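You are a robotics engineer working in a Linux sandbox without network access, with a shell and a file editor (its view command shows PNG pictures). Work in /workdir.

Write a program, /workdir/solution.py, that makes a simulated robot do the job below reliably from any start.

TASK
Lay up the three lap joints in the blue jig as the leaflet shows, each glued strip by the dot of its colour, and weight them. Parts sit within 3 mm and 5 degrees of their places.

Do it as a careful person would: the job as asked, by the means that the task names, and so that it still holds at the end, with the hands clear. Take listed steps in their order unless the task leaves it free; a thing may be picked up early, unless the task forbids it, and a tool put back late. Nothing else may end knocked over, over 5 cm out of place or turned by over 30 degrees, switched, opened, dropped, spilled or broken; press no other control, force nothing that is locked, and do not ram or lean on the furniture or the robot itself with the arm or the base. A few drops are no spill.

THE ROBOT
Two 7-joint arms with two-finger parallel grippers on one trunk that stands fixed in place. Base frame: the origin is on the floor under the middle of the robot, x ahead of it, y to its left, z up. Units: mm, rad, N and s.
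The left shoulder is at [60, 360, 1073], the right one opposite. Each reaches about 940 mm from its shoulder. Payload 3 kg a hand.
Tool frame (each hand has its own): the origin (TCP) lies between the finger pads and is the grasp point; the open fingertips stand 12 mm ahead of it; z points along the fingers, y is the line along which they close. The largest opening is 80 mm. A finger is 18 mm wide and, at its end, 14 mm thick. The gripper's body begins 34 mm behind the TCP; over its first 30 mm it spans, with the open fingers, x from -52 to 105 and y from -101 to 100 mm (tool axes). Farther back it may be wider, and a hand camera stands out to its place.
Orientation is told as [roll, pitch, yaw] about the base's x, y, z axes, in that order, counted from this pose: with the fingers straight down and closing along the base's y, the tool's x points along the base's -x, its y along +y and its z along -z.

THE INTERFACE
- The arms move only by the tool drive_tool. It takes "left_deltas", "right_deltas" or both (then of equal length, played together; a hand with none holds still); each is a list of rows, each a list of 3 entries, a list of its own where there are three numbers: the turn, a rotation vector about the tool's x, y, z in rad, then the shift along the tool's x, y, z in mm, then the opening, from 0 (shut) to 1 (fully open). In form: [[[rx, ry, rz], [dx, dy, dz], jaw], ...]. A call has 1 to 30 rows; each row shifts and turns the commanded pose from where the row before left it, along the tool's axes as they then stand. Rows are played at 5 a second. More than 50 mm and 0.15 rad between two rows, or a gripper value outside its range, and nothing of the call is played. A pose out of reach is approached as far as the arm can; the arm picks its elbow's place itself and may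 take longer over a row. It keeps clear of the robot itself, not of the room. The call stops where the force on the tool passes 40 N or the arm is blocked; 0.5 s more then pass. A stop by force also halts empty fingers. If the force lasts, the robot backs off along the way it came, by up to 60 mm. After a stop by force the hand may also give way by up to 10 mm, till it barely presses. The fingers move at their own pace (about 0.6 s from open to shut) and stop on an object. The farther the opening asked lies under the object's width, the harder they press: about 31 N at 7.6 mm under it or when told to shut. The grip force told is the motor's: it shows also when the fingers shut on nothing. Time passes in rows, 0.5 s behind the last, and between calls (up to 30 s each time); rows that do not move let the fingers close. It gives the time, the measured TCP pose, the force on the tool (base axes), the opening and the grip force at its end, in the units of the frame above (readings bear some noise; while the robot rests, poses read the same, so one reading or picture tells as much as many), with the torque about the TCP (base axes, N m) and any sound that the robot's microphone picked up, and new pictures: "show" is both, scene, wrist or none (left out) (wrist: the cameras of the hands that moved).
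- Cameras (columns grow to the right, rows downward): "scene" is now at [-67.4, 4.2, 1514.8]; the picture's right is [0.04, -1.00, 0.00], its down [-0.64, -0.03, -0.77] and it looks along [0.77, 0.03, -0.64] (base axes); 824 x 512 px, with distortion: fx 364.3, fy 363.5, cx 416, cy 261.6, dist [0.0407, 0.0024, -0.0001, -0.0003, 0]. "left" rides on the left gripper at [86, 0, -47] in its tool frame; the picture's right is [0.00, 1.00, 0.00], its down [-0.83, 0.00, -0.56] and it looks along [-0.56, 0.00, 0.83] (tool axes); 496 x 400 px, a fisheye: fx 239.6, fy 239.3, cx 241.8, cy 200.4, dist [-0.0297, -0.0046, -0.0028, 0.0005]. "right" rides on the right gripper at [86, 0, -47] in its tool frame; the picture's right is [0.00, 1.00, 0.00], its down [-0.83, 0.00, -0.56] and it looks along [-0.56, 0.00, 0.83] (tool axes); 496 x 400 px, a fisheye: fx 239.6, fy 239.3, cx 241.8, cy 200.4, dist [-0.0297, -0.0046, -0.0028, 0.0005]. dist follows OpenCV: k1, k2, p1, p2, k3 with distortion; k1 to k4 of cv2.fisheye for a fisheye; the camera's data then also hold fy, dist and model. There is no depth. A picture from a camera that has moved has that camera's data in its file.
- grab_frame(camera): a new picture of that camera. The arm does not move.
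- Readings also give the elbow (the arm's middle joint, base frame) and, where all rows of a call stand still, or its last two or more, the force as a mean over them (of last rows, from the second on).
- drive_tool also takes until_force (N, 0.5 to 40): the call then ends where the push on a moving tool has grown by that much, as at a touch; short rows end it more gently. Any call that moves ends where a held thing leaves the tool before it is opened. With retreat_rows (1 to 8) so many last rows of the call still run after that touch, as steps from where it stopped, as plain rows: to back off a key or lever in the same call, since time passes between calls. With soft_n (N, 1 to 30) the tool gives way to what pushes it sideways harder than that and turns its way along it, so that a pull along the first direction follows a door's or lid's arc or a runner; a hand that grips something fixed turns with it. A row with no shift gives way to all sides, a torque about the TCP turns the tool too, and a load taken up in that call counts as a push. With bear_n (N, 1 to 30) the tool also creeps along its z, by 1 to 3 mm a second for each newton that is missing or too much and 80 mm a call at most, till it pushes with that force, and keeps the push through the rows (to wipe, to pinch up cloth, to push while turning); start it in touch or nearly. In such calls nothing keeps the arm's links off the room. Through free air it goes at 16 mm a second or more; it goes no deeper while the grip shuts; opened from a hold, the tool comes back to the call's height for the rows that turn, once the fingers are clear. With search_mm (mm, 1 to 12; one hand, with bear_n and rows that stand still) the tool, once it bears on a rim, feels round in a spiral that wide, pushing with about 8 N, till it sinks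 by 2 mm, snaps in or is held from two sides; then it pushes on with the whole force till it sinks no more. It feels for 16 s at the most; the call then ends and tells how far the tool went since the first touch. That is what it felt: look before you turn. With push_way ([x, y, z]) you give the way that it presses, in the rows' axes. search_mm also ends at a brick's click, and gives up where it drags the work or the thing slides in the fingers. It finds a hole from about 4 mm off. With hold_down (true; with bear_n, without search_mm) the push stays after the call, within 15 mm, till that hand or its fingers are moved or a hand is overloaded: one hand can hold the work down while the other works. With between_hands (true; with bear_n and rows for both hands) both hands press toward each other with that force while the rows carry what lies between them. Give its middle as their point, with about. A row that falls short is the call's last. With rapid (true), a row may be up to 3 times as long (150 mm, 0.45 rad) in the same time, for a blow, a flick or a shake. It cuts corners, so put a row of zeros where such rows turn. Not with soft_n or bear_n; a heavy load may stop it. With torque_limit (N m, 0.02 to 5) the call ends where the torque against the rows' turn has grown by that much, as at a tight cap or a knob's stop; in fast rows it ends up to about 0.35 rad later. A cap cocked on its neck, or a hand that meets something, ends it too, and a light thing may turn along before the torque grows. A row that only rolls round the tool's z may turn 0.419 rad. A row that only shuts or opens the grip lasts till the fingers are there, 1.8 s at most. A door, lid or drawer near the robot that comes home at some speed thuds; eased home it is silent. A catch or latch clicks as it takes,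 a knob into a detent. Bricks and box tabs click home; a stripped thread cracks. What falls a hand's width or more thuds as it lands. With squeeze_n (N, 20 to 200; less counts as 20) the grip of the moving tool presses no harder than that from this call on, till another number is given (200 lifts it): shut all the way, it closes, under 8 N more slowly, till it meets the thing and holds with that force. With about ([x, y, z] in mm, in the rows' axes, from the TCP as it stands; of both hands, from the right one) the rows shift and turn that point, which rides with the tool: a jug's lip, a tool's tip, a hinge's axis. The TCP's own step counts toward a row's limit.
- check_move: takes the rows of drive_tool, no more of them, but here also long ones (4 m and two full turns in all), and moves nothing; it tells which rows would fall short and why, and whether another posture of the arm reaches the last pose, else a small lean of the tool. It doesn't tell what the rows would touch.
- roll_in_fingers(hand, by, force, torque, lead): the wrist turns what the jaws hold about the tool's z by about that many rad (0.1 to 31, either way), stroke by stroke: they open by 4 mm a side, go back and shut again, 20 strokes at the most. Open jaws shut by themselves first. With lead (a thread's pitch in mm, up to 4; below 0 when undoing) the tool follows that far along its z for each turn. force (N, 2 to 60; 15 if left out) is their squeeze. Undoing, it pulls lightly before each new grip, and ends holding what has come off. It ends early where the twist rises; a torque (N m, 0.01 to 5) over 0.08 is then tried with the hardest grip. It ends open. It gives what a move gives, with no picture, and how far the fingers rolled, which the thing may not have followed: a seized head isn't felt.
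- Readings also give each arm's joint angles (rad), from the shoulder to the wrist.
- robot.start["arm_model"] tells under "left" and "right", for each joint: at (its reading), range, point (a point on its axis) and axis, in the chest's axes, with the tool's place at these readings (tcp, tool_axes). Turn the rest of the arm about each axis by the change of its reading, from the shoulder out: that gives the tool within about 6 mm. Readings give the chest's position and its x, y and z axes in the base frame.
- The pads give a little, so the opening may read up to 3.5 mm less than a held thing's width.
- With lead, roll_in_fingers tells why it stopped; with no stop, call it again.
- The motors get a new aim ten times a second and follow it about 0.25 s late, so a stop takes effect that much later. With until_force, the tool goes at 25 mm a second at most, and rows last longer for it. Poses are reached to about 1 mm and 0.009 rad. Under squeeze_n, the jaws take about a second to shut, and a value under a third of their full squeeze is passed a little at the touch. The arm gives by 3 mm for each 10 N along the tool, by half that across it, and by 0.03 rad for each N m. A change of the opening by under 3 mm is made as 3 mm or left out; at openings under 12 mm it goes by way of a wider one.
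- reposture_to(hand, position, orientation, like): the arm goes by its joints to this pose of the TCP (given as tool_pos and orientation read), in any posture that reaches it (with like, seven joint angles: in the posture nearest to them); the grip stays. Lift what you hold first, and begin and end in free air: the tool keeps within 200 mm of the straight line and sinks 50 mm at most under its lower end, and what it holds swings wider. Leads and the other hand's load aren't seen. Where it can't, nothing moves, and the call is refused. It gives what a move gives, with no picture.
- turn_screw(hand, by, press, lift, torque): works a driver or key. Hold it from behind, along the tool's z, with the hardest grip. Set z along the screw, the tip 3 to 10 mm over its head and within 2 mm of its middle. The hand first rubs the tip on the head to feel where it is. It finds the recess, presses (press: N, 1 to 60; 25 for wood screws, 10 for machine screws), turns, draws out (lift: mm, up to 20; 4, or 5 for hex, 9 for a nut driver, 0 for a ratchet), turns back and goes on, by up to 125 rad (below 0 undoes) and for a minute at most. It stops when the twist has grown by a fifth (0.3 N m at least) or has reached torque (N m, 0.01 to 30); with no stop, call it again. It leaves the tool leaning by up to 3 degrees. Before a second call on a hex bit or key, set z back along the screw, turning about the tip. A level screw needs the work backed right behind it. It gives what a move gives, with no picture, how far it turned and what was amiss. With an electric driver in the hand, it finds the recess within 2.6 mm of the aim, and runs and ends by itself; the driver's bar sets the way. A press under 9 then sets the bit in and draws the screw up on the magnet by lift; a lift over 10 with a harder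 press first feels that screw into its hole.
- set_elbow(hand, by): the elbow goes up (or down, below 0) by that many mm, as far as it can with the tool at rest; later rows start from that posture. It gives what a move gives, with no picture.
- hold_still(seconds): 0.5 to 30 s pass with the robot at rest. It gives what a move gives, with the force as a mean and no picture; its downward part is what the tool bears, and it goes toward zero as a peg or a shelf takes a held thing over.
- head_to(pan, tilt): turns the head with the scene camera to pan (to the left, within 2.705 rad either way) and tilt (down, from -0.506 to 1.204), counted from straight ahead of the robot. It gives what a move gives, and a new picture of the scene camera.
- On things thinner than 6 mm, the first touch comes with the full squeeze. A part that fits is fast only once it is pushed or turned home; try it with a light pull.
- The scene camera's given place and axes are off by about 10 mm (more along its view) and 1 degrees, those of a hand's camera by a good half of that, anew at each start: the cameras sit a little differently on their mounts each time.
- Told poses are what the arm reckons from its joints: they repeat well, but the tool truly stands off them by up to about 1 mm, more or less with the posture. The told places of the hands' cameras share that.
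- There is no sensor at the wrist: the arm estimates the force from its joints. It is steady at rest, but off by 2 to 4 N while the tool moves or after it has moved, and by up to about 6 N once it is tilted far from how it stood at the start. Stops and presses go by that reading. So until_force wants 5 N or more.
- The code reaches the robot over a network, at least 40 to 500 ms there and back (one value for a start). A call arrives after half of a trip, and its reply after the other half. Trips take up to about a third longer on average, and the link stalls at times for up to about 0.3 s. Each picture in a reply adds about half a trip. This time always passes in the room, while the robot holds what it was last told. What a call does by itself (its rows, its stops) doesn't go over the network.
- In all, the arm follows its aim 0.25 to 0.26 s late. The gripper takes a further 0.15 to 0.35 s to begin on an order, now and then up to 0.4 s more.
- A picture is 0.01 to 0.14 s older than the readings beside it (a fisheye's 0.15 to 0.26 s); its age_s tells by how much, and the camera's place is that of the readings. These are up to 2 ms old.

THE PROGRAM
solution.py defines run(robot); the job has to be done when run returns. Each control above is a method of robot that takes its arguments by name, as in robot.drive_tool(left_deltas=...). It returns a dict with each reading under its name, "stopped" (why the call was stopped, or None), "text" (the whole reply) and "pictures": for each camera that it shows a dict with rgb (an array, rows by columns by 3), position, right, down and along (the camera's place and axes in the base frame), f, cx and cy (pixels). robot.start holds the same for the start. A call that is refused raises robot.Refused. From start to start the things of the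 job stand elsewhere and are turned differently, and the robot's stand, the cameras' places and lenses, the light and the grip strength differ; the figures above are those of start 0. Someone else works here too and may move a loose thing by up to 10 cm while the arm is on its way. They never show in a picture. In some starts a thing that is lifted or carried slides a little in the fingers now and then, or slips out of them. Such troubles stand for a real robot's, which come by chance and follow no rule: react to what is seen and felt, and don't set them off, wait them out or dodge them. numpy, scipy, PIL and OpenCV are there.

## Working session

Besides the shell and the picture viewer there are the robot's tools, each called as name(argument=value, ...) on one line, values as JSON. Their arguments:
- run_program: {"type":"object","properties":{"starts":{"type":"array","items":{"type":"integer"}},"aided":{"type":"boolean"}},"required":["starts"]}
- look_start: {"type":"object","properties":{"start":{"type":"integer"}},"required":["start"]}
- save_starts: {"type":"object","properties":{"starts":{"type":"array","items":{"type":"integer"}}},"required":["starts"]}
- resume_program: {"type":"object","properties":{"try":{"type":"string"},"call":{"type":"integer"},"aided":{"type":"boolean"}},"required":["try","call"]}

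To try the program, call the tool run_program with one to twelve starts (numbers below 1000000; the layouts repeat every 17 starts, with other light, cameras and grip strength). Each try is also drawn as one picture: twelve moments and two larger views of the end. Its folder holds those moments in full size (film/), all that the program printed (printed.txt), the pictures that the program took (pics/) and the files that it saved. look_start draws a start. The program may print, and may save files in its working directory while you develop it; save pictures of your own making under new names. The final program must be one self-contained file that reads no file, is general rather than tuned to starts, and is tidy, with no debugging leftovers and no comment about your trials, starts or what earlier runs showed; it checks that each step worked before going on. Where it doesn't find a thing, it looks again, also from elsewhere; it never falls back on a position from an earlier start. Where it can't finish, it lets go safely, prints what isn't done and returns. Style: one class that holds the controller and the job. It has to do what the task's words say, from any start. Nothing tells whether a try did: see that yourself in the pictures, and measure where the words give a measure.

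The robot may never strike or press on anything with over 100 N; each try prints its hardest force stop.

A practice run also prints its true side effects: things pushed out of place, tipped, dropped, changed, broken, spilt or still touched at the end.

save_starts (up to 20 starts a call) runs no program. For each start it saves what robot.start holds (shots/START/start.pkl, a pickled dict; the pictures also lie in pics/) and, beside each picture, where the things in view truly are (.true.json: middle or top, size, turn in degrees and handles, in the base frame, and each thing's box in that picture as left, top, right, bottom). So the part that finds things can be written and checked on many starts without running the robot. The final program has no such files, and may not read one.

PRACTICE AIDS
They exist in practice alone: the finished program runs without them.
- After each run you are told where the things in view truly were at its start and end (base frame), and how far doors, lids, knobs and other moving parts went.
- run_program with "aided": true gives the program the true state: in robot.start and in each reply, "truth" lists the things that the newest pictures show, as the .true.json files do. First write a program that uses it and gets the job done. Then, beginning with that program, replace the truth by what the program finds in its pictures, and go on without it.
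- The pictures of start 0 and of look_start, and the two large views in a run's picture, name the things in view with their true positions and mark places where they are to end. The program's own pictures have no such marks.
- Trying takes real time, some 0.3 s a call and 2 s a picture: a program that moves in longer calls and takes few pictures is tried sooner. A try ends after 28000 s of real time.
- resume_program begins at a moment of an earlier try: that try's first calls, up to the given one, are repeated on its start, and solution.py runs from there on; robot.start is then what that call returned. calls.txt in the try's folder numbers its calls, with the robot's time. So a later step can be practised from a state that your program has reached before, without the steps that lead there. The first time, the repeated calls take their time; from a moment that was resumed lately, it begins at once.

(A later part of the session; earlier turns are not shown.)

run_program(starts=[53,55,56,63,64])

```text
start 53: the program ran to its end; ended at 711 s after 320 calls; force stops 1, the hardest at 40 N; side effects: none; picture: runs/017_start53/film.png
truly, at the start (base frame, mm): bonding jig middle [704.0, -164.0, 864.0], turned -172.0 degrees; glued aluminium strip middle [763.0, 86.0, 847.0], turned -92.0 degrees; spacer disc middle [699.0, -373.0, 847.0], turned -83.0 degrees; plain aluminium strip middle [766.0, 206.0, 847.0], turned -92.0 degrees; plunger weight middle [765.0, -364.0, 873.0], turned -83.0 degrees; glued copper strip middle [651.0, 209.0, 847.0], turned -92.0 degrees; spacer disc middle [706.0, -427.0, 847.0], turned -83.0 degrees; plain copper strip middle [705.0, 88.0, 847.0], turned -92.0 degrees; plunger weight middle [772.0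, -419.0, 873.0], turned -83.0 degrees; glued laminate strip middle [709.0, 207.0, 847.0], turned -92.0 degrees; spacer disc middle [713.0, -482.0, 847.0], turned -83.0 degrees; plain laminate strip middle [647.0, 89.0, 847.0], turned -92.0 degrees; plunger weight middle [779.0, -474.0, 873.0], turned -83.0 degrees; guide bar middle [647.0, -435.0, 851.0], turned -83.0 degrees; parts board middle [702.0, -428.0, 853.0], turned -83.0 degrees; parts board middle [701.0, 148.0, 838.0], turned -92.0 degrees
truly, at the end (base frame, mm): bonding jig middle [719.0, -157.0, 864.0], turned -178.0 degrees; glued aluminium strip middle [761.0, -105.0, 855.0], turned -178.0 degrees; spacer disc middle [638.0, -159.0, 855.0], turned -44.0 degrees; plain aluminium strip middle [673.0, -108.0, 858.0], turned -178.0 degrees; plunger weight middle [721.0, -208.0, 892.0], turned -75.0 degrees; glued copper strip middle [762.0, -155.0, 855.0], turned -178.0 degrees; plain copper strip middle [675.0, -158.0, 858.0], turned -178.0 degrees; plunger weight middle [717.0, -108.0, 892.0], turned -57.0 degrees; glued laminate strip middle [764.0, -205.0, 855.0], turned -177.0 degrees; spacer disc middle [639.0, -210.0, 855.0], turned -123.0 degrees; plain laminate strip middle [677.0, -208.0, 858.0], turned -178.0 degrees; plunger weight middle [719.0, -157.0, 892.0], turned -68.0 degrees; guide bar middle [719.0, -157.0, 885.0], turned 92.0 degrees; parts board middle [702.0, -428.0, 853.0], turned -83.0 degrees; small dumbbell middle [675.0, -749.0, 875.0], turned -90.0 degrees
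truly, parts that move: second island drawer slides from 0 (shut) to 360 (open) mm: 0 at the start, 0 to 0 on the way, 0 at the end
The three lap joints are laid up and weighted.

start 55: the program ran to its end; ended at 548 s after 282 calls; force stops 0; side effects: none; picture: runs/017_start55/film.png
truly, at the start (base frame, mm): bonding jig middle [760.0, -100.0, 864.0], turned -90.0 degrees; glued aluminium strip middle [786.0, 119.0, 847.0], turned -88.0 degrees; spacer disc middle [765.0, -310.0, 847.0], turned -90.0 degrees; plain aluminium strip middle [782.0, 239.0, 847.0], turned -88.0 degrees; plunger weight middle [831.0, -310.0, 873.0], turned -90.0 degrees; glued copper strip middle [667.0, 235.0, 847.0], turned -88.0 degrees; spacer disc middle [764.0, -365.0, 847.0], turned -90.0 degrees; plain copper strip middle [728.0, 117.0, 847.0], turned -88.0 degrees; plunger weight middle [830.0, -365.0, 873.0], turned -90.0 degrees; glued laminate strip middle [724.0, 237.0, 847.0], turned -88.0 degrees; spacer disc middle [764.0, -420.0, 847.0], turned -90.0 degrees; plain laminate strip middle [670.0, 115.0, 847.0], turned -88.0 degrees; plunger weight middle [830.0, -420.0, 873.0], turned -90.0 degrees; guide bar middle [704.0, -365.0, 851.0], turned -90.0 degrees; parts board middle [720.0, 177.0, 838.0], turned -88.0 degrees; parts board middle [760.0, -365.0, 853.0], turned -90.0 degrees
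truly, at the end (base frame, mm): bonding jig middle [760.0, -100.0, 864.0], turned -90.0 degrees; glued aluminium strip middle [710.0, -57.0, 855.0], turned -90.0 degrees; plain aluminium strip middle [710.0, -143.0, 858.0], turned -90.0 degrees; plunger weight middle [810.0, -100.0, 892.0], turned -96.0 degrees; glued copper strip middle [760.0, -57.0, 855.0], turned -90.0 degrees; plain copper strip middle [760.0, -144.0, 858.0], turned -90.0 degrees; plunger weight middle [710.0, -101.0, 892.0], turned -90.0 degrees; glued laminate strip middle [810.0, -56.0, 855.0], turned -90.0 degrees; plain laminate strip middle [810.0, -144.0, 858.0], turned -90.0 degrees; plunger weight middle [759.0, -101.0, 892.0], turned -90.0 degrees; guide bar middle [760.0, -100.0, 885.0], turned 180.0 degrees; small dumbbell middle [725.0, -699.0, 875.0], turned -90.0 degrees
truly, parts that move: second island drawer slides from 0 (shut) to 360 (open) mm: 0 at the start, 0 to 0 on the way, 0 at the end
The three lap joints are laid up and weighted.

start 56: the program ran to its end; ended at 526 s after 286 calls; force stops 0; side effects: none; picture: runs/017_start56/film.png
truly, at the start (base frame, mm): bonding jig middle [760.0, 50.0, 864.0], turned -90.0 degrees; glued aluminium strip middle [803.0, 268.0, 847.0], turned -87.0 degrees; spacer disc middle [763.0, -143.0, 847.0], turned -91.0 degrees; plain aluminium strip middle [796.0, 388.0, 847.0], turned -87.0 degrees; plunger weight middle [829.0, -145.0, 873.0], turned -91.0 degrees; glued copper strip middle [680.0, 381.0, 847.0], turned -87.0 degrees; spacer disc middle [762.0, -198.0, 847.0], turned -91.0 degrees; plain copper strip middle [745.0, 265.0, 847.0], turned -87.0 degrees; plunger weight middle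 [828.0, -200.0, 873.0], turned -91.0 degrees; glued laminate strip middle [738.0, 385.0, 847.0], turned -87.0 degrees; spacer disc middle [761.0, -253.0, 847.0], turned -91.0 degrees; plain laminate strip middle [687.0, 261.0, 847.0], turned -87.0 degrees; plunger weight middle [826.0, -255.0, 873.0], turned -91.0 degrees; guide bar middle [702.0, -197.0, 851.0], turned -91.0 degrees; parts board middle [736.0, 324.0, 838.0], turned -87.0 degrees; parts board middle [758.0, -198.0, 853.0], turned -91.0 degrees
truly, at the end (base frame, mm): bonding jig middle [760.0, 50.0, 864.0], turned -90.0 degrees; glued aluminium strip middle [710.0, 94.0, 855.0], turned -90.0 degrees; plain aluminium strip middle [710.0, 7.0, 858.0], turned -90.0 degrees; plunger weight middle [759.0, 49.0, 892.0], turned -103.0 degrees; glued copper strip middle [760.0, 94.0, 855.0], turned -90.0 degrees; plain copper strip middle [760.0, 7.0, 858.0], turned -90.0 degrees; plunger weight middle [709.0, 49.0, 892.0], turned -97.0 degrees; glued laminate strip middle [811.0, 94.0, 855.0], turned -90.0 degrees; plain laminate strip middle [810.0, 7.0, 858.0], turned -91.0 degrees; plunger weight middle [809.0, 49.0, 892.0], turned -146.0 degrees; guide bar middle [760.0, 50.0, 885.0], turned -180.0 degrees; small dumbbell middle [725.0, -549.0, 875.0], turned -90.0 degrees; small dumbbell middle [725.0, -603.0, 875.0], turned -90.0 degrees; small dumbbell middle [725.0, -657.0, 875.0], turned -90.0 degrees
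truly, parts that move: second island drawer slides from 0 (shut) to 360 (open) mm: 0 at the start, 0 to 0 on the way, 0 at the end
The three lap joints are laid up and weighted.

start 63: the program ran to its end; ended at 568 s after 286 calls; force stops 0; side effects: none; picture: runs/017_start63/film.png
truly, at the start (base frame, mm): bonding jig middle [760.0, 0.0, 864.0], turned -90.0 degrees; glued aluminium strip middle [841.0, 219.0, 847.0], turned -88.0 degrees; spacer disc middle [750.0, -253.0, 847.0], turned -92.0 degrees; plain aluminium strip middle [837.0, 338.0, 847.0], turned -88.0 degrees; plunger weight middle [816.0, -255.0, 873.0], turned -92.0 degrees; glued copper strip middle [721.0, 335.0, 847.0], turned -88.0 degrees; spacer disc middle [748.0, -308.0, 847.0], turned -92.0 degrees; plain copper strip middle [783.0, 217.0, 847.0], turned -88.0 degrees; plunger weight middle [814.0, -310.0, 873.0], turned -92.0 degrees; glued laminate strip middle [779.0, 337.0, 847.0], turned -88.0 degrees; spacer disc middle [747.0, -363.0, 847.0], turned -92.0 degrees; plain laminate strip middle [725.0, 215.0, 847.0], turned -88.0 degrees; plunger weight middle [813.0, -365.0, 873.0], turned -92.0 degrees; guide bar middle [688.0, -306.0, 851.0], turned -92.0 degrees; parts board middle [775.0, 277.0, 838.0], turned -88.0 degrees; parts board middle [744.0, -308.0, 853.0], turned -92.0 degrees
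truly, at the end (base frame, mm): bonding jig middle [689.0, -21.0, 864.0], turned -88.0 degrees; glued aluminium strip middle [638.0, 21.0, 855.0], turned -88.0 degrees; plain aluminium strip middle [641.0, -66.0, 858.0], turned -88.0 degrees; plunger weight middle [739.0, -19.0, 892.0], turned -78.0 degrees; glued copper strip middle [688.0, 23.0, 855.0], turned -88.0 degrees; plain copper strip middle [690.0, -64.0, 858.0], turned -89.0 degrees; plunger weight middle [638.0, -23.0, 892.0], turned -96.0 degrees; glued laminate strip middle [737.0, 25.0, 855.0], turned -88.0 degrees; spacer disc middle [742.0, -101.0, 855.0], turned -48.0 degrees; plain laminate strip middle [741.0, -62.0, 858.0], turned -88.0 degrees; plunger weight middle [688.0, -22.0, 892.0], turned -90.0 degrees; guide bar middle [689.0, -21.0, 885.0], turned -178.0 degrees; small dumbbell middle [725.0, -599.0, 875.0], turned -90.0 degrees; small dumbbell middle [725.0, -653.0, 875.0], turned -90.0 degrees
truly, parts that move: second island drawer slides from 0 (shut) to 360 (open) mm: 0 at the start, 0 to 0 on the way, 0 at the end
The three lap joints are laid up and weighted.

start 64: the program ran to its end; ended at 611 s after 286 calls; force stops 0; side effects: none; picture: runs/017_start64/film.png
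truly, at the start (base frame, mm): bonding jig middle [760.0, 0.0, 864.0], turned -90.0 degrees; glued aluminium strip middle [829.0, 232.0, 847.0], turned -88.0 degrees; spacer disc middle [800.0, -236.0, 847.0], turned -95.0 degrees; plain aluminium strip middle [825.0, 352.0, 847.0], turned -88.0 degrees; plunger weight middle [866.0, -242.0, 873.0], turned -95.0 degrees; glued copper strip middle [709.0, 349.0, 847.0], turned -88.0 degrees; spacer disc middle [795.0, -290.0, 847.0], turned -95.0 degrees; plain copper strip middle [771.0, 230.0, 847.0], turned -88.0 degrees; plunger weight middle [860.0, -296.0, 873.0], turned -95.0 degrees; glued laminate strip middle [767.0, 350.0, 847.0], turned -88.0 degrees; spacer disc middle [790.0, -345.0, 847.0], turned -95.0 degrees; plain laminate strip middle [713.0, 229.0, 847.0], turned -88.0 degrees; plunger weight middle [855.0, -351.0, 873.0], turned -95.0 degrees; guide bar middle [735.0, -285.0, 851.0], turned -95.0 degrees; parts board middle [763.0, 290.0, 838.0], turned -88.0 degrees
truly, at the end (base frame, mm): bonding jig middle [760.0, 0.0, 864.0], turned -90.0 degrees; glued aluminium strip middle [710.0, 44.0, 855.0], turned -90.0 degrees; plain aluminium strip middle [711.0, -43.0, 858.0], turned -90.0 degrees; plunger weight middle [709.0, 0.0, 892.0], turned -71.0 degrees; glued copper strip middle [760.0, 44.0, 855.0], turned -90.0 degrees; plain copper strip middle [760.0, -43.0, 858.0], turned -90.0 degrees; plunger weight middle [760.0, -1.0, 892.0], turned -96.0 degrees; glued laminate strip middle [810.0, 44.0, 855.0], turned -90.0 degrees; plain laminate strip middle [811.0, -44.0, 858.0], turned -90.0 degrees; plunger weight middle [809.0, 0.0, 892.0], turned -114.0 degrees; guide bar middle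 [759.0, 0.0, 885.0], turned -180.0 degrees; small dumbbell middle [725.0, -599.0, 875.0], turned -90.0 degrees; small dumbbell middle [725.0, -653.0, 875.0], turned -90.0 degrees
truly, parts that move: second island drawer slides from 0 (shut) to 360 (open) mm: 0 at the start, 0 to 0 on the way, 0 at the end
The three lap joints are laid up and weighted.
```

```bash
cd /workdir; python dev/brief.py 017; grep -n "seek\|NOT THERE" runs/017_start53/log.txt | grep -v "force on the tool changed" | head -20; grep -n "seek" runs/017_start63/log.txt
```

```text
## 017_start53  cal0.16 SCAN cal0.18 SCAN
   glued green strip: r c33.6 o24 r4 p40 y-178 | STOP( stopped in row 24 (right hand): the force on the tool passed its limit at 40 N (the readings are from after th ) !!set aside stop SCAN r c34.5 o4 r-6 p-25 y2 | <v21 close 0.30> !!seek jig 1.3 0.6 sunk -0.5 -0.4 lies 0.7
   disc orange: r c4.7 o0 r0 p-0 y0 | <v50 disc 0.61> 0.2 stop <v52 disc 0.60> sunk 1.1 1.1 lies 0.8
   weight green: r c0.0 o0 r0 p-0 y0 | 0.5 <v93 bare 0.40> <v93 bare 0.39> <v93 bare 0.34> sunk 0.6 0.6 lies 0.7
   weight orange: r c0.1 o0 r0 p-0 y0 | 0.3 stop <v100 bare 0.45> <v100 bare 0.46> <v100 bare 0.46> sunk 0.8 0.8 lies 0.6
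   weight silver: r c0.0 o0 r0 p-0 y0 | <v105 bare 0.65> 0.5 <v107 bare 0.51> <v107 bare 0.51> <v107 bare 0.51> sunk 0.5 0.5 lies 1.0
## 017_start55  cal0.16 SCAN cal0.14 SCAN
   glued silver strip: l c2.2 o14 r0 p-0 y180 | !!slid v29 [0.37 -0.05 -3.91 | -0.2 -7.2 0.1] 0.6 sunk -1.3 -0.3 lies 1.2
   plain green strip: r c2.3 o14 r0 p-0 y180 | 0.7 <v55 strip 0.60> sunk -0.1 0.0 lies 0.7
   weight green: r c1.4 o-0 r0 p-5 y0 | 0.7 <v83 bare 0.60> <v83 bare 0.63> <v83 bare 0.55> sunk 0.8 0.8 lies 1.2
   weight orange: r c0.1 o0 r0 p-0 y0 | 0.9 0.5 <v91 bare 0.55> <v91 bare 0.55> <v91 bare 0.46> sunk 0.5 0.5 lies 1.2
   weight silver: r c0.1 o0 r0 p-0 y0 | <v96 bare 0.66> 0.6 <v98 bare 0.50> <v98 bare 0.50> <v98 bare 0.43> sunk 0.8 0.8 lies 0.8
## 017_start56  cal0.14 SCAN cal0.16 SCAN
   weight green: r c10.4 o1 r0 p25 y0 | <v79 bare 0.36> 0.4 <v82 bare 0.35> sunk 0.6 0.6 lies 1.9
   weight orange: r c2.6 o-1 r0 p-10 y0 | 1.0 1.3 1.7 1.7 1.1 <v93 bare 0.65> <v93 bare 0.57> <v93 bare 0.58> sunk 1.2 1.2 lies 1.3
## 017_start63  cal0.15 SCAN cal0.13 SCAN
   weight orange: r c0.2 o0 r0 p-0 y0 | 0.5 <v94 bare 0.51> <v94 bare 0.61> <v94 bare 0.54> sunk 0.5 0.5 lies 0.7
   weight silver: r c0.2 o0 r0 p-0 y0 | 0.3 <v101 bare 0.61> <v101 bare 0.61> <v101 bare 0.61> sunk 0.5 0.5 lies 1.0
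## 017_start64  cal0.16 SCAN cal0.14 SCAN SCAN
   guide bar: r c2.8 o-0 r0 p-5 y0 | <v76 bar 0.66> <v76 bar 0.66> <v77 bar 0.67> 1.7 <v78 bar 0.65> 0.5 <v79 bar 0.63> <v79 bar 0.61> sunk -0.0 0.3 lies 0.6
   weight green: r c5.6 o-1 r0 p-15 y0 | 0.4 <v86 bare 0.53> <v86 bare 0.53> <v86 bare 0.51> sunk 1.2 1.2 lies 0.8
   weight orange: r c2.6 o-1 r0 p-10 y0 | 0.7 <v93 bare 0.66> <v93 bare 0.56> <v93 bare 0.52> sunk 1.1 1.1 lies 1.1
   weight silver: r c2.8 o-1 r0 p-10 y0 | 0.4 <v100 bare 0.66> <v100 bare 0.60> <v100 bare 0.61> sunk 1.2 1.2 lies 1.4
63:   t121.6 r [636.60 -40.90 880.20 | 1.0 38.4 44.4] miss [0. 0. 0. 0. 0. 0.] F [-2.3, -1.2, 1.5] w 23.9 sp 4 NOT THERE stopped in row 24 (right hand): the force on the tool passed its limit at 40 N (the readings are from after th 
99:   !!seek jig
```

```bash
cd /workdir; sed -n 36,112p runs/017_start53/log.txt | cut -c1-230; echo; sed -n 1,45p runs/017_start63/log.txt | grep -v "^   t" | cut -c1-200
```

```text
      strip silver True [762.85 87.07 848.29 | 0.0 0.0 89.4] sup 1.00 True
      strip orange True [650.17 210.51 847.49 | 0.0 0.0 88.7] sup 1.00 True
      strip orange False [705.33 88.28 847.39 | 0.0 0.0 -91.3] sup 1.00 True
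      strip green False [647.30 90.02 847.77 | 0.0 0.0 -91.4] sup 1.00 True
      strip green True [708.43 209.32 847.41 | 0.0 0.0 88.6] sup 0.90 True
      disc None False [713.07 -481.34 847.95 | 0.0 0.0 -0.1] sup 1.00 True
      disc None False [706.28 -426.47 848.16 | 0.0 0.0 0.1] sup 1.00 True
      disc None False [699.53 -371.71 848.40 | 0.0 0.0 -0.1] sup 1.00 True
      weight None False [765.44 -363.68 905.43 | 0.0 0.0 0.0] sup 0.97 True
      weight None False [779.00 -473.35 905.13 | 0.0 0.0 -0.0] sup 0.94 True
      weight None False [771.98 -418.53 905.59 | 0.0 0.0 0.1] sup 0.94 True
      bar None False [646.46 -433.78 855.39 | 0.0 0.0 96.8] sup 0.84 True
  leaflet [883.02 -208.79 829.69 | 0.0 -0.0 5.0]
== LAY glued green strip
   plan direct 9.6s
  TAKE right cost 33.6 grip [24.26 0.47 8.91 | 3.9 39.9 -177.5] spins 0 0 part [708.43 209.32 847.69 | 0.0 -0.0 88.6]
   t97.5 l [429.10 479.40 1130.50 | -0.3 -0.1 0.0] miss [-0.9 -0.6  0.5 -5.  -2.   0. ] F [1.5, -1.0, 0.9] w 80.0 sp 320  
   t98.6 r [429.70 -480.10 1129.80 | 0.0 0.2 -0.2] miss [-0.3 -0.1 -0.2  0.   3.  -3. ] F [0.3, 0.4, -0.3] w 80.0 sp 319  
   t104.5 r [707.20 234.50 932.10 | 3.6 39.8 -88.9] miss [-1.4  0.9 -0.3 -5.3 -2.  -0.4] F [0.8, -0.7, -0.1] w 34.1 sp 12  
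    v13 fit strip [707.42 207.35 847.22 | 0.0 0.0 87.9] d [0.00 -0.05 -0.48 | 0.0 0.0 -0.7] sup 0.97 [1.  1.  1.  1.  0.9]
   t108.7 r [707.70 232.00 878.60 | 3.7 39.8 -89.7] miss [-0.9  0.4  0.2 -3.3 -2.   4. ] F [0.5, 1.0, 2.5] w 34.1 sp 12  
    v14 fit strip [707.64 207.30 847.00 | 0.0 0.0 87.7] d [-0.04 -0.22 -0.69 | 0.0 0.0 -0.2] sup 0.99 [1. 1. 1. 1. 1.]
   t111.2 r [707.20 231.70 867.40 | 3.7 39.8 -89.7] miss [-1.4  0.1 -0.  -3.3 -2.   4. ] F [0.7, 0.4, 1.2] w 34.1 sp 11  
   t113.3 r [708.30 231.60 856.40 | 3.7 39.8 -89.7] miss [-1.3  0.  -0.  -3.3 -2.   4. ] F [0.2, -0.1, 0.6] w 34.1 sp 9  
   t114.6 r [708.40 231.50 856.90 | 3.7 39.8 -90.2] miss [-1.2 -0.1  0.5 -3.3 -2.  -6. ] F [1.0, 0.3, 1.7] w 23.9 sp 10  
  taken
   t116.0 r [708.70 231.90 871.00 | 3.7 39.8 -90.2] miss [-0.9  0.3  0.1 -3.3 -2.  -6. ] F [0.5, -0.5, -2.7] w 23.9 sp 11  
   t121.6 r [636.60 -40.90 880.20 | 1.0 38.4 44.4] miss [0. 0. 0. 0. 0. 0.] F [-2.3, -1.2, 1.5] w 23.9 sp 4 NOT THERE stopped in row 24 (right hand): the force on the tool passed its limit at 40 N (the readings are from after th 
   !!set aside
   t122.8 r [636.70 -40.80 885.50 | 1.1 38.4 44.4] miss [ 0.1  0.1 -0.9  1.   0.   0. ] F [-0.1, -0.8, -2.7] w 23.9 sp 4  
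   t123.8 r [636.70 -40.90 885.50 | 1.1 38.4 44.4] miss [ 0.1  0.  -0.9  1.   0.   0. ] F [-0.1, -0.7, -2.7] w 23.9 sp 4  
    v15 fit strip [654.10 -22.66 876.97 | 2.2 1.1 -135.9] d [-0.73 -1.03 -0.03 | 0.1 -0.5 0.4] sup 1.00 [1. 1. 1. 1.]
    v15 fit strip [654.10 -22.66 876.97 | 2.2 1.1 -135.9] d [-0.73 -1.03 -0.03 | 0.1 -0.5 0.4] sup 1.00 [1. 1. 1. 1.]
   t126.2 r [636.70 -40.90 885.60 | 1.1 38.4 44.4] miss [ 0.1  0.  -0.8  1.   0.   0. ] F [-0.1, -0.8, -2.6] w 23.9 sp 4  
   t131.6 r [707.80 232.80 872.80 | 3.7 39.2 -90.5] miss [ 0.2  0.4 -0.9 -0.8 -3.   2.4] F [0.6, -0.5, 0.3] w 23.9 sp 11  
   t132.7 r [707.40 233.10 868.40 | 3.7 39.2 -90.4] miss [-0.2  0.7 -1.3 -0.8 -3.   3.4] F [0.7, 0.0, 1.6] w 23.9 sp 10  
   t135.7 r [708.00 233.10 857.10 | 4.0 39.6 -90.2] miss [0. 0. 0. 0. 0. 0.] F [1.2, -0.6, 0.7] w 23.9 sp 9 NOT THERE stopped in row 11 (right hand): the force on the tool changed by as much as was asked; the commanded pose now  
   t137.1 r [707.10 232.90 857.10 | 3.3 39.5 -90.7] miss [ -0.9  -0.2   0.  -13.   -2.   -9. ] F [1.1, -0.3, 0.0] w 33.8 sp 9  
   t139.1 r [708.00 232.60 896.10 | 3.3 39.5 -90.7] miss [  0.   -0.5  -1.  -13.   -2.   -9. ] F [0.4, -0.9, -1.0] w 33.8 sp 12  
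   t140.3 r [707.80 233.40 932.10 | 3.5 39.3 -90.6] miss [-0.2  0.3 -0.4 -9.  -5.  -7. ] F [0.2, -0.5, 0.4] w 33.8 sp 14  
   t146.6 r [429.70 -477.90 1134.70 | -0.3 0.4 -0.3] miss [-0.3  2.1  4.7 -5.   7.  -5. ] F [0.0, 1.2, -0.3] w 80.0 sp 316  
   t149.6 l [686.90 232.00 999.70 | 0.0 5.7 0.1] miss [-0.7 -0.4  0.   0.   0.   2. ] F [0.2, 0.0, -0.5] w 80.0 sp 130  
   t153.0 l [621.50 204.90 979.80 | -0.2 -17.3 17.5] miss [-0.1 -0.9  0.1 -3.  -2.   5. ] F [0.3, -0.2, -1.5] w 80.0 sp 266  
   t157.9 l [701.80 240.90 960.20 | -0.3 -0.2 -57.3] miss [-0.4  0.1  0.5 -5.  -3.   0. ] F [0.5, -0.4, 0.3] w 80.0 sp 146  
  detect [707.58 232.35] v18 7.5s lacking []
   plan direct 6.3s
  TAKE right cost 34.5 grip [4.29 0.71 8.16 | -5.5 -24.9 2.3] spins 0 0 part [708.58 209.26 847.69 | 0.0 -0.0 87.2]
   t176.2 l [427.90 479.30 1129.70 | -0.1 0.1 0.0] miss [-2.1 -0.7 -0.3 -2.   2.   0. ] F [0.6, -0.2, -0.1] w 80.0 sp 320  
   t178.0 r [429.00 -477.70 1134.40 | -0.3 0.4 -0.3] miss [-1.   2.3  4.4 -5.   7.  -5. ] F [-1.0, 0.4, 0.2] w 80.0 sp 316  
   t183.9 r [708.10 214.10 932.70 | -4.8 -24.8 89.1] miss [ 0.   0.5 -0.6 12.2  1.6 -7.5] F [0.2, -0.4, -1.4] w 34.1 sp 6  
    v19 fit strip [706.48 209.95 847.28 | -0.0 -0.1 86.3] d [0.59 0.13 -0.41 | -0.0 -0.1 -0.9] sup 1.00 [1. 1. 1. 1. 1.]
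   t188.2 r [705.60 214.20 877.50 | -5.4 -24.8 88.8] miss [-0.5 -0.4 -0.8 11.   1.6 -3.8] F [1.1, 0.5, 0.7] w 34.1 sp 9  
    v20 fit strip [706.26 209.74 847.88 | 0.0 0.1 86.3] d [-0.22 0.20 0.18 | 0.0 0.1 -0.0] sup 0.96 [0.9 1.  1.  0.9 1. ]
   t190.7 r [706.00 214.30 867.60 | -5.4 -24.8 88.8] miss [-0.1 -0.3 -0.7 11.   1.6 -3.8] F [1.3, -0.2, 0.1] w 34.1 sp 8  
   t192.9 r [705.30 214.60 856.20 | -5.4 -24.8 88.8] miss [-0.8  0.  -0.1 11.   1.6 -3.8] F [-0.4, -0.3, 1.0] w 34.1 sp 7  
   t194.3 r [705.50 214.40 855.90 | -5.4 -24.8 88.3] miss [ -0.6  -0.2  -0.4  11.    1.6 -12.8] F [-0.2, -0.8, 0.2] w 23.9 sp 8  
  taken
   t195.8 r [705.40 214.60 871.40 | -5.4 -24.8 88.3] miss [ -0.7   0.   -0.7  11.    1.6 -12.8] F [0.0, -0.9, -1.9] w 23.9 sp 9  
   t202.0 r [757.60 -205.90 890.20 | -5.6 -24.3 10.3] miss [-2.1 -0.9  0.9 -1.8 10.6  1.5] F [0.3, 1.2, -1.2] w 23.9 sp 168  
    v21 fit strip [753.82 -206.86 882.66 | -0.4 -0.0 7.8] d [0.58 0.33 0.38 | -0.3 -0.6 -0.1] sup 0.83 [0.9 0.8 1.  1.  0.4]
    v21 fit strip [753.82 -206.86 882.66 | -0.4 -0.0 7.8] d [0.58 0.33 0.38 | -0.3 -0.6 -0.1] sup 0.83 [0.9 0.8 1.  1.  0.4]
    v21 fit strip [748.75 -207.69 881.92 | -0.3 2.8 7.7] d [-0.37 0.25 0.08 | -0.2 -0.0 0.0] sup 0.69 [0.7 0.6 0.4 0.9 0.9]
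    v21 fit close jig [704.13 -163.10 853.89 | 0.1 -0.1 -171.7] d [0.93 0.18 0.20 | 0.1 -0.1 0.4] sup 0.30 24
   !!seek jig
   t206.5 r [664.40 -161.80 1021.50 | -0.5 0.5 -0.3] miss [-0.6  1.   1.8 -9.   9.  -5. ] F [0.8, -0.5, -1.3] w 23.9 sp 147  
    v22 fit close jig [718.58 -156.23 853.81 | 0.0 0.0 -178.2] d [-0.54 0.62 0.12 | 0.0 0.0 -0.0] sup 0.94 33
   t209.0 r [664.80 -161.90 1021.60 | -0.5 0.4 -0.3] miss [-0.2  0.9  1.9 -9.   7.  -5. ] F [1.0, -0.5, -1.0] w 23.9 sp 147  
   t212.1 r [766.20 -204.70 892.70 | -5.5 -23.7 4.3] miss [-1.8 -0.4  0.8 -5.5 10.2  3.1] F [0.0, -0.5, -1.1] w 23.9 sp 156  
    v23 fit strip [761.89 -204.92 885.08 | -0.1 1.1 2.3] d [0.54 0.64 0.25 | -0.0 -0.2 0.4] sup 0.86 [1.  0.7 1.  1.  0.6]
    v23 fit strip [762.12 -204.86 885.17 | -0.3 0.9 2.4] d [0.19 0.36 -0.03 | 0.0 0.2 0.5] sup 0.82 [1.  0.7 1.  1.  0.4]
    v23 fit close jig [718.42 -155.02 854.20 | -0.1 -0.0 -178.1] d [0.12 -1.22 0.39 | -0.1 -0.0 0.1] sup 0.85 24
   t214.6 r [768.30 -204.00 883.00 | -5.5 -24.8 3.7] miss [-1.7 -0.7  1.1 -5.5  8.7  1.8] F [1.4, -0.7, -0.6] w 23.9 sp 156  
    v24 fit strip [764.34 -204.53 875.48 | -0.1 -0.1 1.7] d [0.52 0.37 0.34 | -0.1 -0.2 0.3] sup 0.86 [1.  0.7 1.  1.  0.6]
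    v24 fit strip [764.44 -204.45 875.49 | -0.2 -0.1 1.8] d [0.09 -0.18 0.10 | -0.2 -0.0 -0.0] sup 0.85 [1.  0.7 1.  1.  0.5]
    v24 fit close jig [718.49 -155.37 854.31 | -0.1 0.0 -178.1] d [-0.06 0.35 0.11 | -0.1 0.0 -0.0] sup 0.82 23
   t216.9 r [768.40 -202.60 877.80 | -5.5 -24.8 3.7] miss [-1.6 -0.3  0.9 -5.5  8.7  1.8] F [1.4, -1.0, 0.1] w 23.9 sp 155  
    v25 fit strip [762.93 -203.10 870.57 | 0.2 -0.3 1.4] d [-0.88 0.44 0.73 | 0.2 -0.4 -0.1] sup 0.83 [0.9 0.8 1.  1.  0.4]

    v1 match [760.99 3.17 850.08 | -0.3 -0.1 -89.7] 0.96
    v2 match [686.82 -19.42 849.84 | -0.2 -0.3 -87.9] 0.93
    v3 match [691.47 -17.26 851.46 | -0.2 -0.2 -87.9] 0.91
    v4 match [691.32 -20.68 850.19 | -0.1 0.2 -87.9] 0.96
    v5 match [689.99 -17.48 850.11 | -0.1 -0.1 -87.8] 0.96
    v6 match [687.09 -19.43 849.92 | -0.2 -0.3 -87.9] 0.94
    v7 match [691.19 -17.09 851.41 | -0.2 -0.2 -88.0] 0.90
    v8 match [691.18 -20.65 850.14 | -0.1 0.2 -87.9] 0.96
  calibrated [688.68 -19.77 853.98 | 0.0 -0.0 -88.1] res 0.15 [-0.49 -0.62 -4.41 | -0.2 -0.2 0.2]
  detect [ 688.68 -309.77] v10 7.0s lacking []
      disc None False [748.65 -306.91 848.64 | 0.0 0.0 0.0] sup 1.00 True
      disc None False [750.53 -251.68 848.62 | 0.0 0.0 0.0] sup 1.00 True
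      disc None False [746.86 -361.88 848.52 | 0.0 0.0 -0.0] sup 1.00 True
      weight None False [816.63 -254.07 906.13 | 0.0 0.0 -0.0] sup 0.96 True
      weight None False [813.13 -364.26 905.79 | 0.0 0.0 0.1] sup 0.95 True
      bar None False [688.70 -304.75 855.35 | 0.0 0.0 88.0] sup 0.93 True
      weight None False [816.09 -309.08 904.91 | 0.0 0.0 -0.1] sup 0.92 True
    v11 match [683.85 -21.39 853.64 | 0.0 -0.4 -88.6] 0.96
    v12 match [688.86 -13.90 855.10 | -0.6 0.3 -88.4] 0.96
    v13 match [683.78 -21.41 851.98 | 0.0 -0.2 -88.6] 0.92
    v14 match [689.68 -26.33 854.06 | 0.5 -0.2 -88.5] 0.94
  calibrated [690.17 -19.81 853.10 | 0.0 -0.0 -88.0] res 0.13 [2.21 3.98 3.23 | 0.1 0.6 -0.2]
  detect [690.17 270.19] v16 6.8s lacking []
      strip orange True [721.52 336.04 847.23 | 0.0 0.0 91.9] sup 1.00 True
      strip orange False [783.46 217.75 846.86 | 0.0 0.0 -87.9] sup 1.00 True
      strip green False [725.56 215.75 847.14 | 0.0 0.0 -87.8] sup 1.00 True
```

View /workdir/runs/017_start53/film.png

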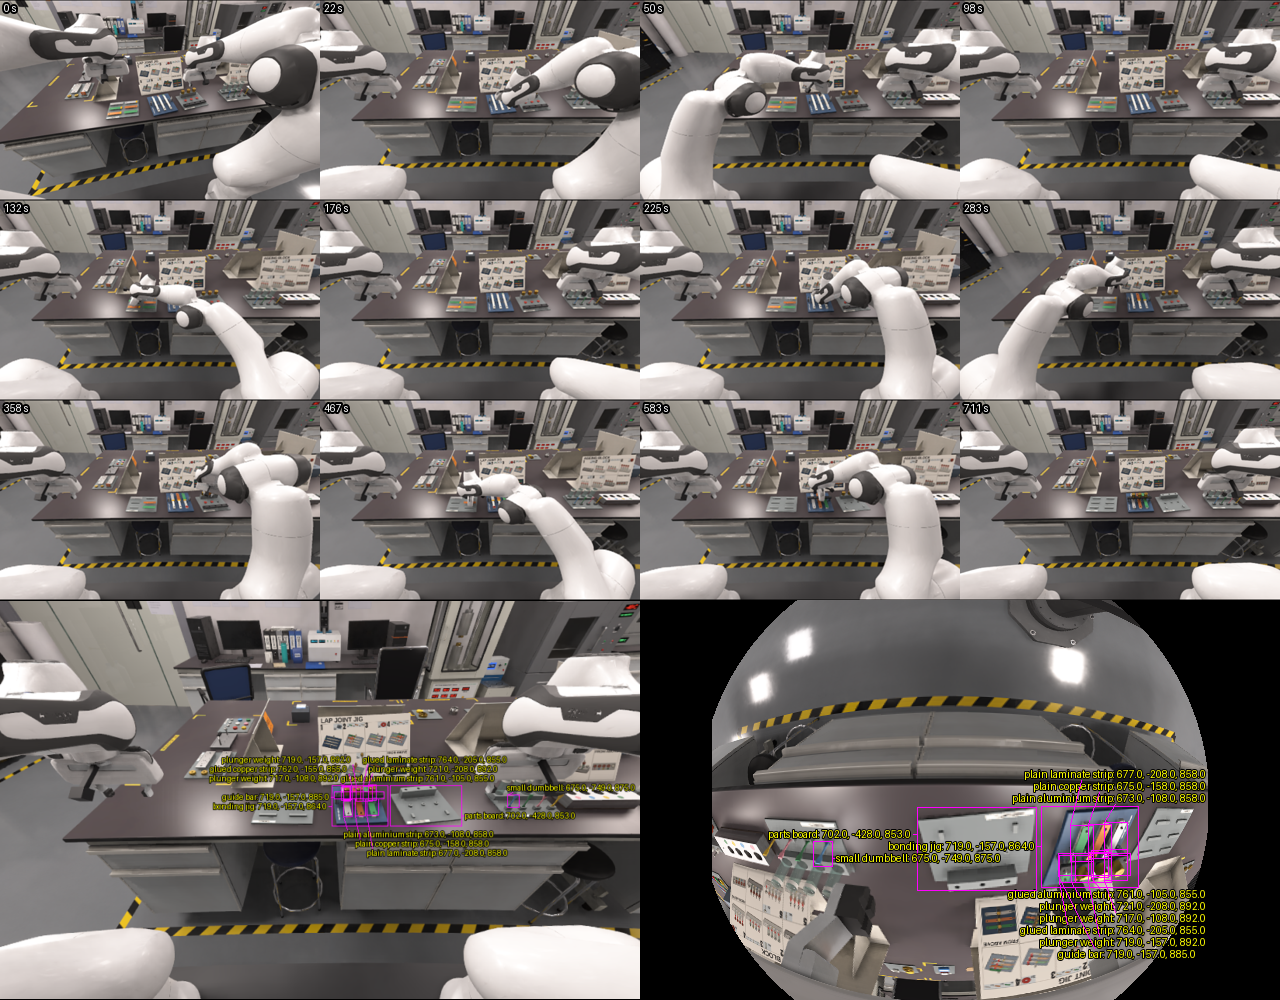

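```bash
cd /workdir; cat dev/scans.py; cat dev/drops.py; cat dev/mont.py; cat dev/t5.py; cat dev/t17.py; cat dev/t18.py
```

```text
# the scans after drops, with the truth
from off import *
import re,os
COL=dict(laminate='green',copper='orange',aluminium='silver')
def scans(*pats):
    out=[]
    for pat in pats:
        for run in sorted(glob.glob(f'/workdir/runs/{pat}*')):
            name=os.path.basename(run); lay=None
            for l in open(run+'/log.txt'):
                if l.startswith('== LAY'): lay=l[7:].strip()
                m=re.match(r'  detect \[(.*?)\] v(\d+)',l)
                if m and lay: out.append((name,int(m[2]),np.array([float(x) for x in m[1].split()]),lay))
    return out
def load(name,k):
    L=[loadv(name,i) for i in (k-2,k-1,k)]; j=L[-1][0]; truth={}
    for q,_,_ in L:
        for t in q.truth or ():
            kind=t['name'].split()[-1]
            if kind in SHAPES: truth[t['name'],tuple(t['centre'])]=Record(kind=kind,name=t['name'],at=np.array(t['centre']),yaw=t['yaw'],tilt=t['tilt'])
    return j,[v for _,v,_ in L],list(truth.values())
def centre(p): return apply(p.pose,(0,0,-SHAPES[p.kind].height/2))
def match(p,truth):
    for t in truth:
        if t.kind==p.kind and np.linalg.norm(centre(p)-t.at)<(9 if p.kind=='weight' else 4.5):
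            if p.kind in('strip','bar') and abs(wrap(2*(numbers(p.pose)[5]-np.radians(t.yaw))))>0.2: continue
            return t
import sys,re,glob,os,numpy as np
runs=[r for a in sys.argv[1:] if a[0]!='-' for r in sorted(glob.glob(f'/workdir/runs/{a}*'),key=lambda r:int(r.split('start')[1]))]
num=lambda s:[float(x) for x in re.findall(r'-?\d+\.?\d*',s)]
tot={}
for run in runs:
    print('##',os.path.basename(run)); old=set()
    for sec in re.split(r'\n(?=== LAY)',open(f'{run}/log.txt').read())[1:]:
        if not re.search('DROPPED|FAILED|held thing|!!set|!!seek|!!insp|Stopped|Traceback|GAVE',sec): continue
        L=sec.split('\n'); out=[L[0][7:].replace('of the ','').replace('on the ','').replace(' joint','').replace(' strip','')+':']; kind=[k for k in('strip','disc','bar','weight') if k in L[0]][0]; first=True
        for i,l in enumerate(L[1:],1):
            s=l.strip()
            if 'DROPPED' in l or 'held thing' in l: out.append('drop')
            elif s.startswith('TAKE F'): out.append('TAKEFAIL')
            elif s.startswith('TAKE'):
                n=num(s)
                if not first: out.append(f'take(c{n[0]:.0f} o{n[1]:.0f} z{n[3]:.1f} r{n[4]:.0f} p{n[5]:.0f})')
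                first=False
            elif s.startswith('detect'):
                v=re.search(r' v(\d+) (\S+)',s); found=[]; true=[]
                for m in L[i+1:]:
                    m=m.strip()
                    if m.startswith('TRUE'): true.append((m[5:m.index('[')].replace('laminate','green').replace('copper','orange').replace('aluminium','silver'),num(m)))
                    elif m.startswith(('strip ','disc ','bar ','weight ')): found.append((m.split('[')[0],num(m)))
                    else: break
                t=f'SCAN v{v[1]}'; used=set()
                for name,n in true:
                    hit=[k for k,(fn,f) in enumerate(found) if fn.split()[0]==name.split()[-1] and np.linalg.norm(np.array(f[:3])-n[:3])<(38 if 'weight' in name else 7)]
                    used|=set(hit); key=(name,tuple(np.rint(np.array(n[:3])/4)))
                    if key not in old or (not hit and name.split()[-1]==kind):
                        t+=f' <{name.replace(" strip ","").split()[-1] if "strip" not in name else name[:-7]} jig({n[7]:.0f},{n[8]:.0f}) z{n[2]:.0f} t{n[4]:.0f} '+(f'seen {found[hit[0]][1][6]:.2f}' if hit else 'UNSEEN')+'>'
                    old.add(key)
                if len(found)>len(used): t+=f' false{len(found)-len(used)}'
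                out.append(t)
            elif s.startswith('!!') and 'no plan' not in s: out.append(s[2:40].split(' [')[0])
            elif 'NOT THERE' in l and 'force on the tool changed' not in l: out.append('STOP('+s.split('NOT THERE')[1][:100]+')')
            elif s.startswith(('lies','sunk F','DRAG')): out.append(s[:40])
            elif s.startswith('GAVE'): out.append('GAVEUP '+('scans' if 'scans' in s else 'noplan' if 'no part' in s else s))
            elif l and not l.startswith((' ','Not done','The three')): out.append(l)
        ok='GAVE' not in sec and 'Stopped' not in sec; tot.setdefault(kind,[]).append(ok)
        if not ok or '-a' in sys.argv: print('  ',' '.join(out))
print({k:f'{sum(v)}/{len(v)}' for k,v in tot.items()})
import sys,cv2,numpy as np
run=sys.argv[1]; crop=None; ids=[]; cols=2; sc=1
for a in sys.argv[2:]:
    if a.startswith('c='): crop=[int(x) for x in a[2:].split(',')]
    elif a.startswith('n='): cols=int(a[2:])
    elif a.startswith('s='): sc=float(a[2:])
    else: ids.append(int(a))
ims=[cv2.imread(f'/workdir/runs/{run}/v{i:03d}.jpg') for i in ids]
if crop: ims=[cv2.putText(i[crop[1]:crop[3],crop[0]:crop[2]].copy(),str(k),(5,20),0,.6,(0,255,255),1) for i,k in zip(ims,ids)]
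ims=[cv2.resize(i,None,fx=sc,fy=sc,interpolation=cv2.INTER_CUBIC if sc>1 else cv2.INTER_AREA) for i in ims]
while len(ims)%cols: ims.append(ims[0]*0)
cv2.imwrite('/workdir/dev/a.png',np.vstack([np.hstack(ims[i:i+cols]) for i in range(0,len(ims),cols)]))
exec(open('/workdir/dev/off.py').read())
import os,re
RUN={}
for r in sorted(glob.glob('/workdir/runs/01[0-3]_start*')):
    if os.path.exists(r+'/v012.pkl'): RUN[int(r.split('start')[1])%17]=os.path.basename(r)
G={}
for s in (map(int,sys.argv[1:]) if sys.argv[1:] else range(17)):
    j=job(); T=layout(s); j.hand='left'; j.grips=G
    t=[t for t in T if t['name']=='bonding jig'][0]; j.jig=pose(*t['centre'][:2],854,yaw=np.radians(t['yaw']))
    if s in RUN:
        k=loadv(RUN[s],12)[0]; VV=[loadv(RUN[s],i)[1] for i in (1,2,3,4,7,8,9,10)]
        for v in VV: v.eye=v.told@k.mount[v.camera]
        j.leaflet=k.find_leaflet(VV)
    for t in T:
        n=t['name']; kind=n.split()[-1]
        if kind not in SHAPES: continue
        top={'strip':848,'disc':848.5,'bar':856,'weight':906}[kind]
        j.loose.append(Record(kind=kind,name=n,pose=pose(*t['centre'][:2],top,yaw=np.radians(t['yaw'])+np.pi*('glued' in n))))
    j.note_fixtures()
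    M=dict(zip(RAILS,('laminate','copper','aluminium')))
    order=sorted(RAILS,key=lambda y:-apply(j.jig,(0,y,0))[0])
    S=[('strip',f'glued {M[y]} strip',pose(-43.75,y,2,yaw=np.pi)) for y in order]+[('disc','spacer disc',pose(81.75,y,2.5)) for y in order]+[('strip',f'plain {M[y]} strip',pose(43.75,y,4.5)) for y in order]+[('bar','guide bar',pose(0,0,36,yaw=np.pi/2))]+[('weight','plunger weight',pose(0,y,70.5)) for y in order]
    print('== layout',s,N(j.leaflet[0][0]@pose(-50)) if j.leaflet else None); t0=time.time()
    for kind,name,place in S:
        P=[j.plan(p,j.jig@place) for p in j.loose if p.name==name]; P=[p for p in P if p]
        if not P:
            print('   NONE',name,place[1,3]); p=[p for p in j.loose if p.name==name][0]
        else:
            pl=min(P,key=lambda p:p.cost); p=pl.part; j.hand=pl.hand
            a=p.pose@pose(yaw=pl.take_spin)@pl.grip; b=j.jig@place@pose(yaw=pl.put_spin)@pl.grip; g=numbers(pl.grip@DOWN)
            if pl.cost>10 or sys.argv[1:]: print(f"   {name:22s} {place[1,3]:4.0f} {pl.hand:5s} cost {pl.cost:4.1f} off {g[0]:4.1f} depth {12*np.cos(g[4])+9*abs(np.sin(g[4]))-SHAPES[kind].b*abs(np.sin(g[3]))-g[2]:4.1f} roll {np.degrees(g[3]):3.0f} pitch {np.degrees(g[4]):3.0f} spare {j.reach(pl.hand,a)[0]:4.0f} {j.reach(pl.hand,b)[0]:4.0f} twist {j.reach(pl.hand,a)[1]:5.2f} {j.reach(pl.hand,b)[1]:5.2f}")
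        j.loose=[q for q in j.loose if q is not p]; j.seats.append(Record(kind=kind,filled=True,place=place))
    print('   time',round(time.time()-t0,1))
from scans import *
from multiprocessing import Pool
cv2.setNumThreads(1)
def work(s):
    name,k,spot,lay=s; j,views,truth=load(name,k); seat=[x for x in j.seats if x.name==lay][0]
    homes=[p for p in j.loose if j.at_home(p)]
    found=j.detect(views,spot); others=[p for p in found if j.at_home(p)]+j.laid()
    found=[p for p in found if not j.at_home(p)]
    found+=j.detect_fallen(seat,views,spot,others)
    return s,found,others
if __name__=='__main__':
    S=scans('015','016'); S=[s for s in S if not (s[0]=='015_start1' and s[1]>23) and not (s[0]=='015_start7' and 70<s[1]<90)]; print(len(S))
    with Pool(2) as p: R=p.map(work,S,1)
    pickle.dump(R,open('/tmp/cands.pkl','wb'))
from scans import *
R=pickle.load(open('/tmp/cands.pkl','rb'))
def face(kind):
    if kind=='disc': return arc(0,0,0,8,16)[:,:3]
    if kind=='weight': return np.array([(0,0,-z) for z in range(6,25,2)],float)
    if kind=='strip': return np.array([(x,y,0) for x in list(range(-33,30,3))+[45] for y in (-8.5,0,8.5)],float)
    return np.array([(x+d,y,0) for x in (-69,-25,25,69) for d in (-8,-4,0,4,8) for y in (-8,0,8)],float)
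rows=[]
for (name,k,spot,lay),found,others in R:
    j,views,truth=load(name,k); j.loose=[p for p in others if hasattr(p,'support')]; j.fixtures_=j.fixtures
    scr=j.clutter(others); j.fixtures=[]; G=j.ground(-1.5); j.fixtures=j.fixtures_
    for p in j.distinct(found,views):
        pts=apply(p.pose,j.body(p.kind)); i,jj=np.clip(np.rint(pts[:,:2]-MAP_CORNER).astype(int),0,np.array(MAP_SIZE)-1).T
        sunk=np.mean(G[jj,i]-pts[:,2]>3)
        per=[];pl=[];gz=[]
        for v in views:
            f=j.edges(v,j.looks(p.kind,p.pose),p.pose,2,scr); per.append(np.mean(f.good&(np.abs(f.offset)<1.3)) if len(f.good)>15 else np.nan)
            P=apply(p.pose,face(p.kind)); seen=j.visible(v,P,scr)
            if 0.8 not in v.slopes: v.slopes[0.8]=j.slopes(v.image,0.8)
            s=j.pixels(v.slopes[0.8],j.project(v,P)[None])[0]; c=j.pixels(v.image,j.project(v,P)[None])[0]
            g=np.sqrt(s[:,0]+s[:,2]); med=np.median(c[seen],0) if seen.sum()>4 else 0
            pl.append((np.mean(g[seen]<14),np.mean(np.linalg.norm(c[seen]-med,axis=1)<0.3*np.linalg.norm(med)+10)) if seen.sum()>4 else (np.nan,np.nan))
            gz.append(unit(v.eye[:3,3]-p.pose[:3,3])@p.pose[:3,2])
        f=j.fit(j.looks(p.kind,p.pose),p.pose,views,np.zeros(6),scr,(2,))
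        t=match(p,truth)
        rows.append((p.kind,t is not None,f"{name[1:3]}_{name[9:]} v{k} {p.kind} {p.colour} sup {p.support:.2f} minrun {min(f.shares.values()):.1f} sunk {sunk:.2f} views {np.round(per,1)} flat {np.round([a for a,b in pl],1)} same {np.round([b for a,b in pl],1)} gz {np.round(gz,1)} tilt {np.degrees(tilt(p.pose)):.0f} z {p.pose[2,3]:.0f}"+(f" T{t.tilt}" if t else ''),sunk,p.support))
pickle.dump(rows,open('/tmp/rows.pkl','wb'))
for kind in SHAPES:
    T=[r for r in rows if r[0]==kind and r[1]]; F=[r for r in rows if r[0]==kind and not r[1]]
    print('==',kind,'true',len(T),'false',len(F),'false not sunk',sum(r[3]<0.15 for r in F))
    for r in sorted(T,key=lambda r:r[4])[:7]+[r for r in T if r[3]>0.05]: print('T',r[2])
    for r in sorted([r for r in F if r[3]<0.15],key=lambda r:-r[4])[:12]: print('F',r[2])
```

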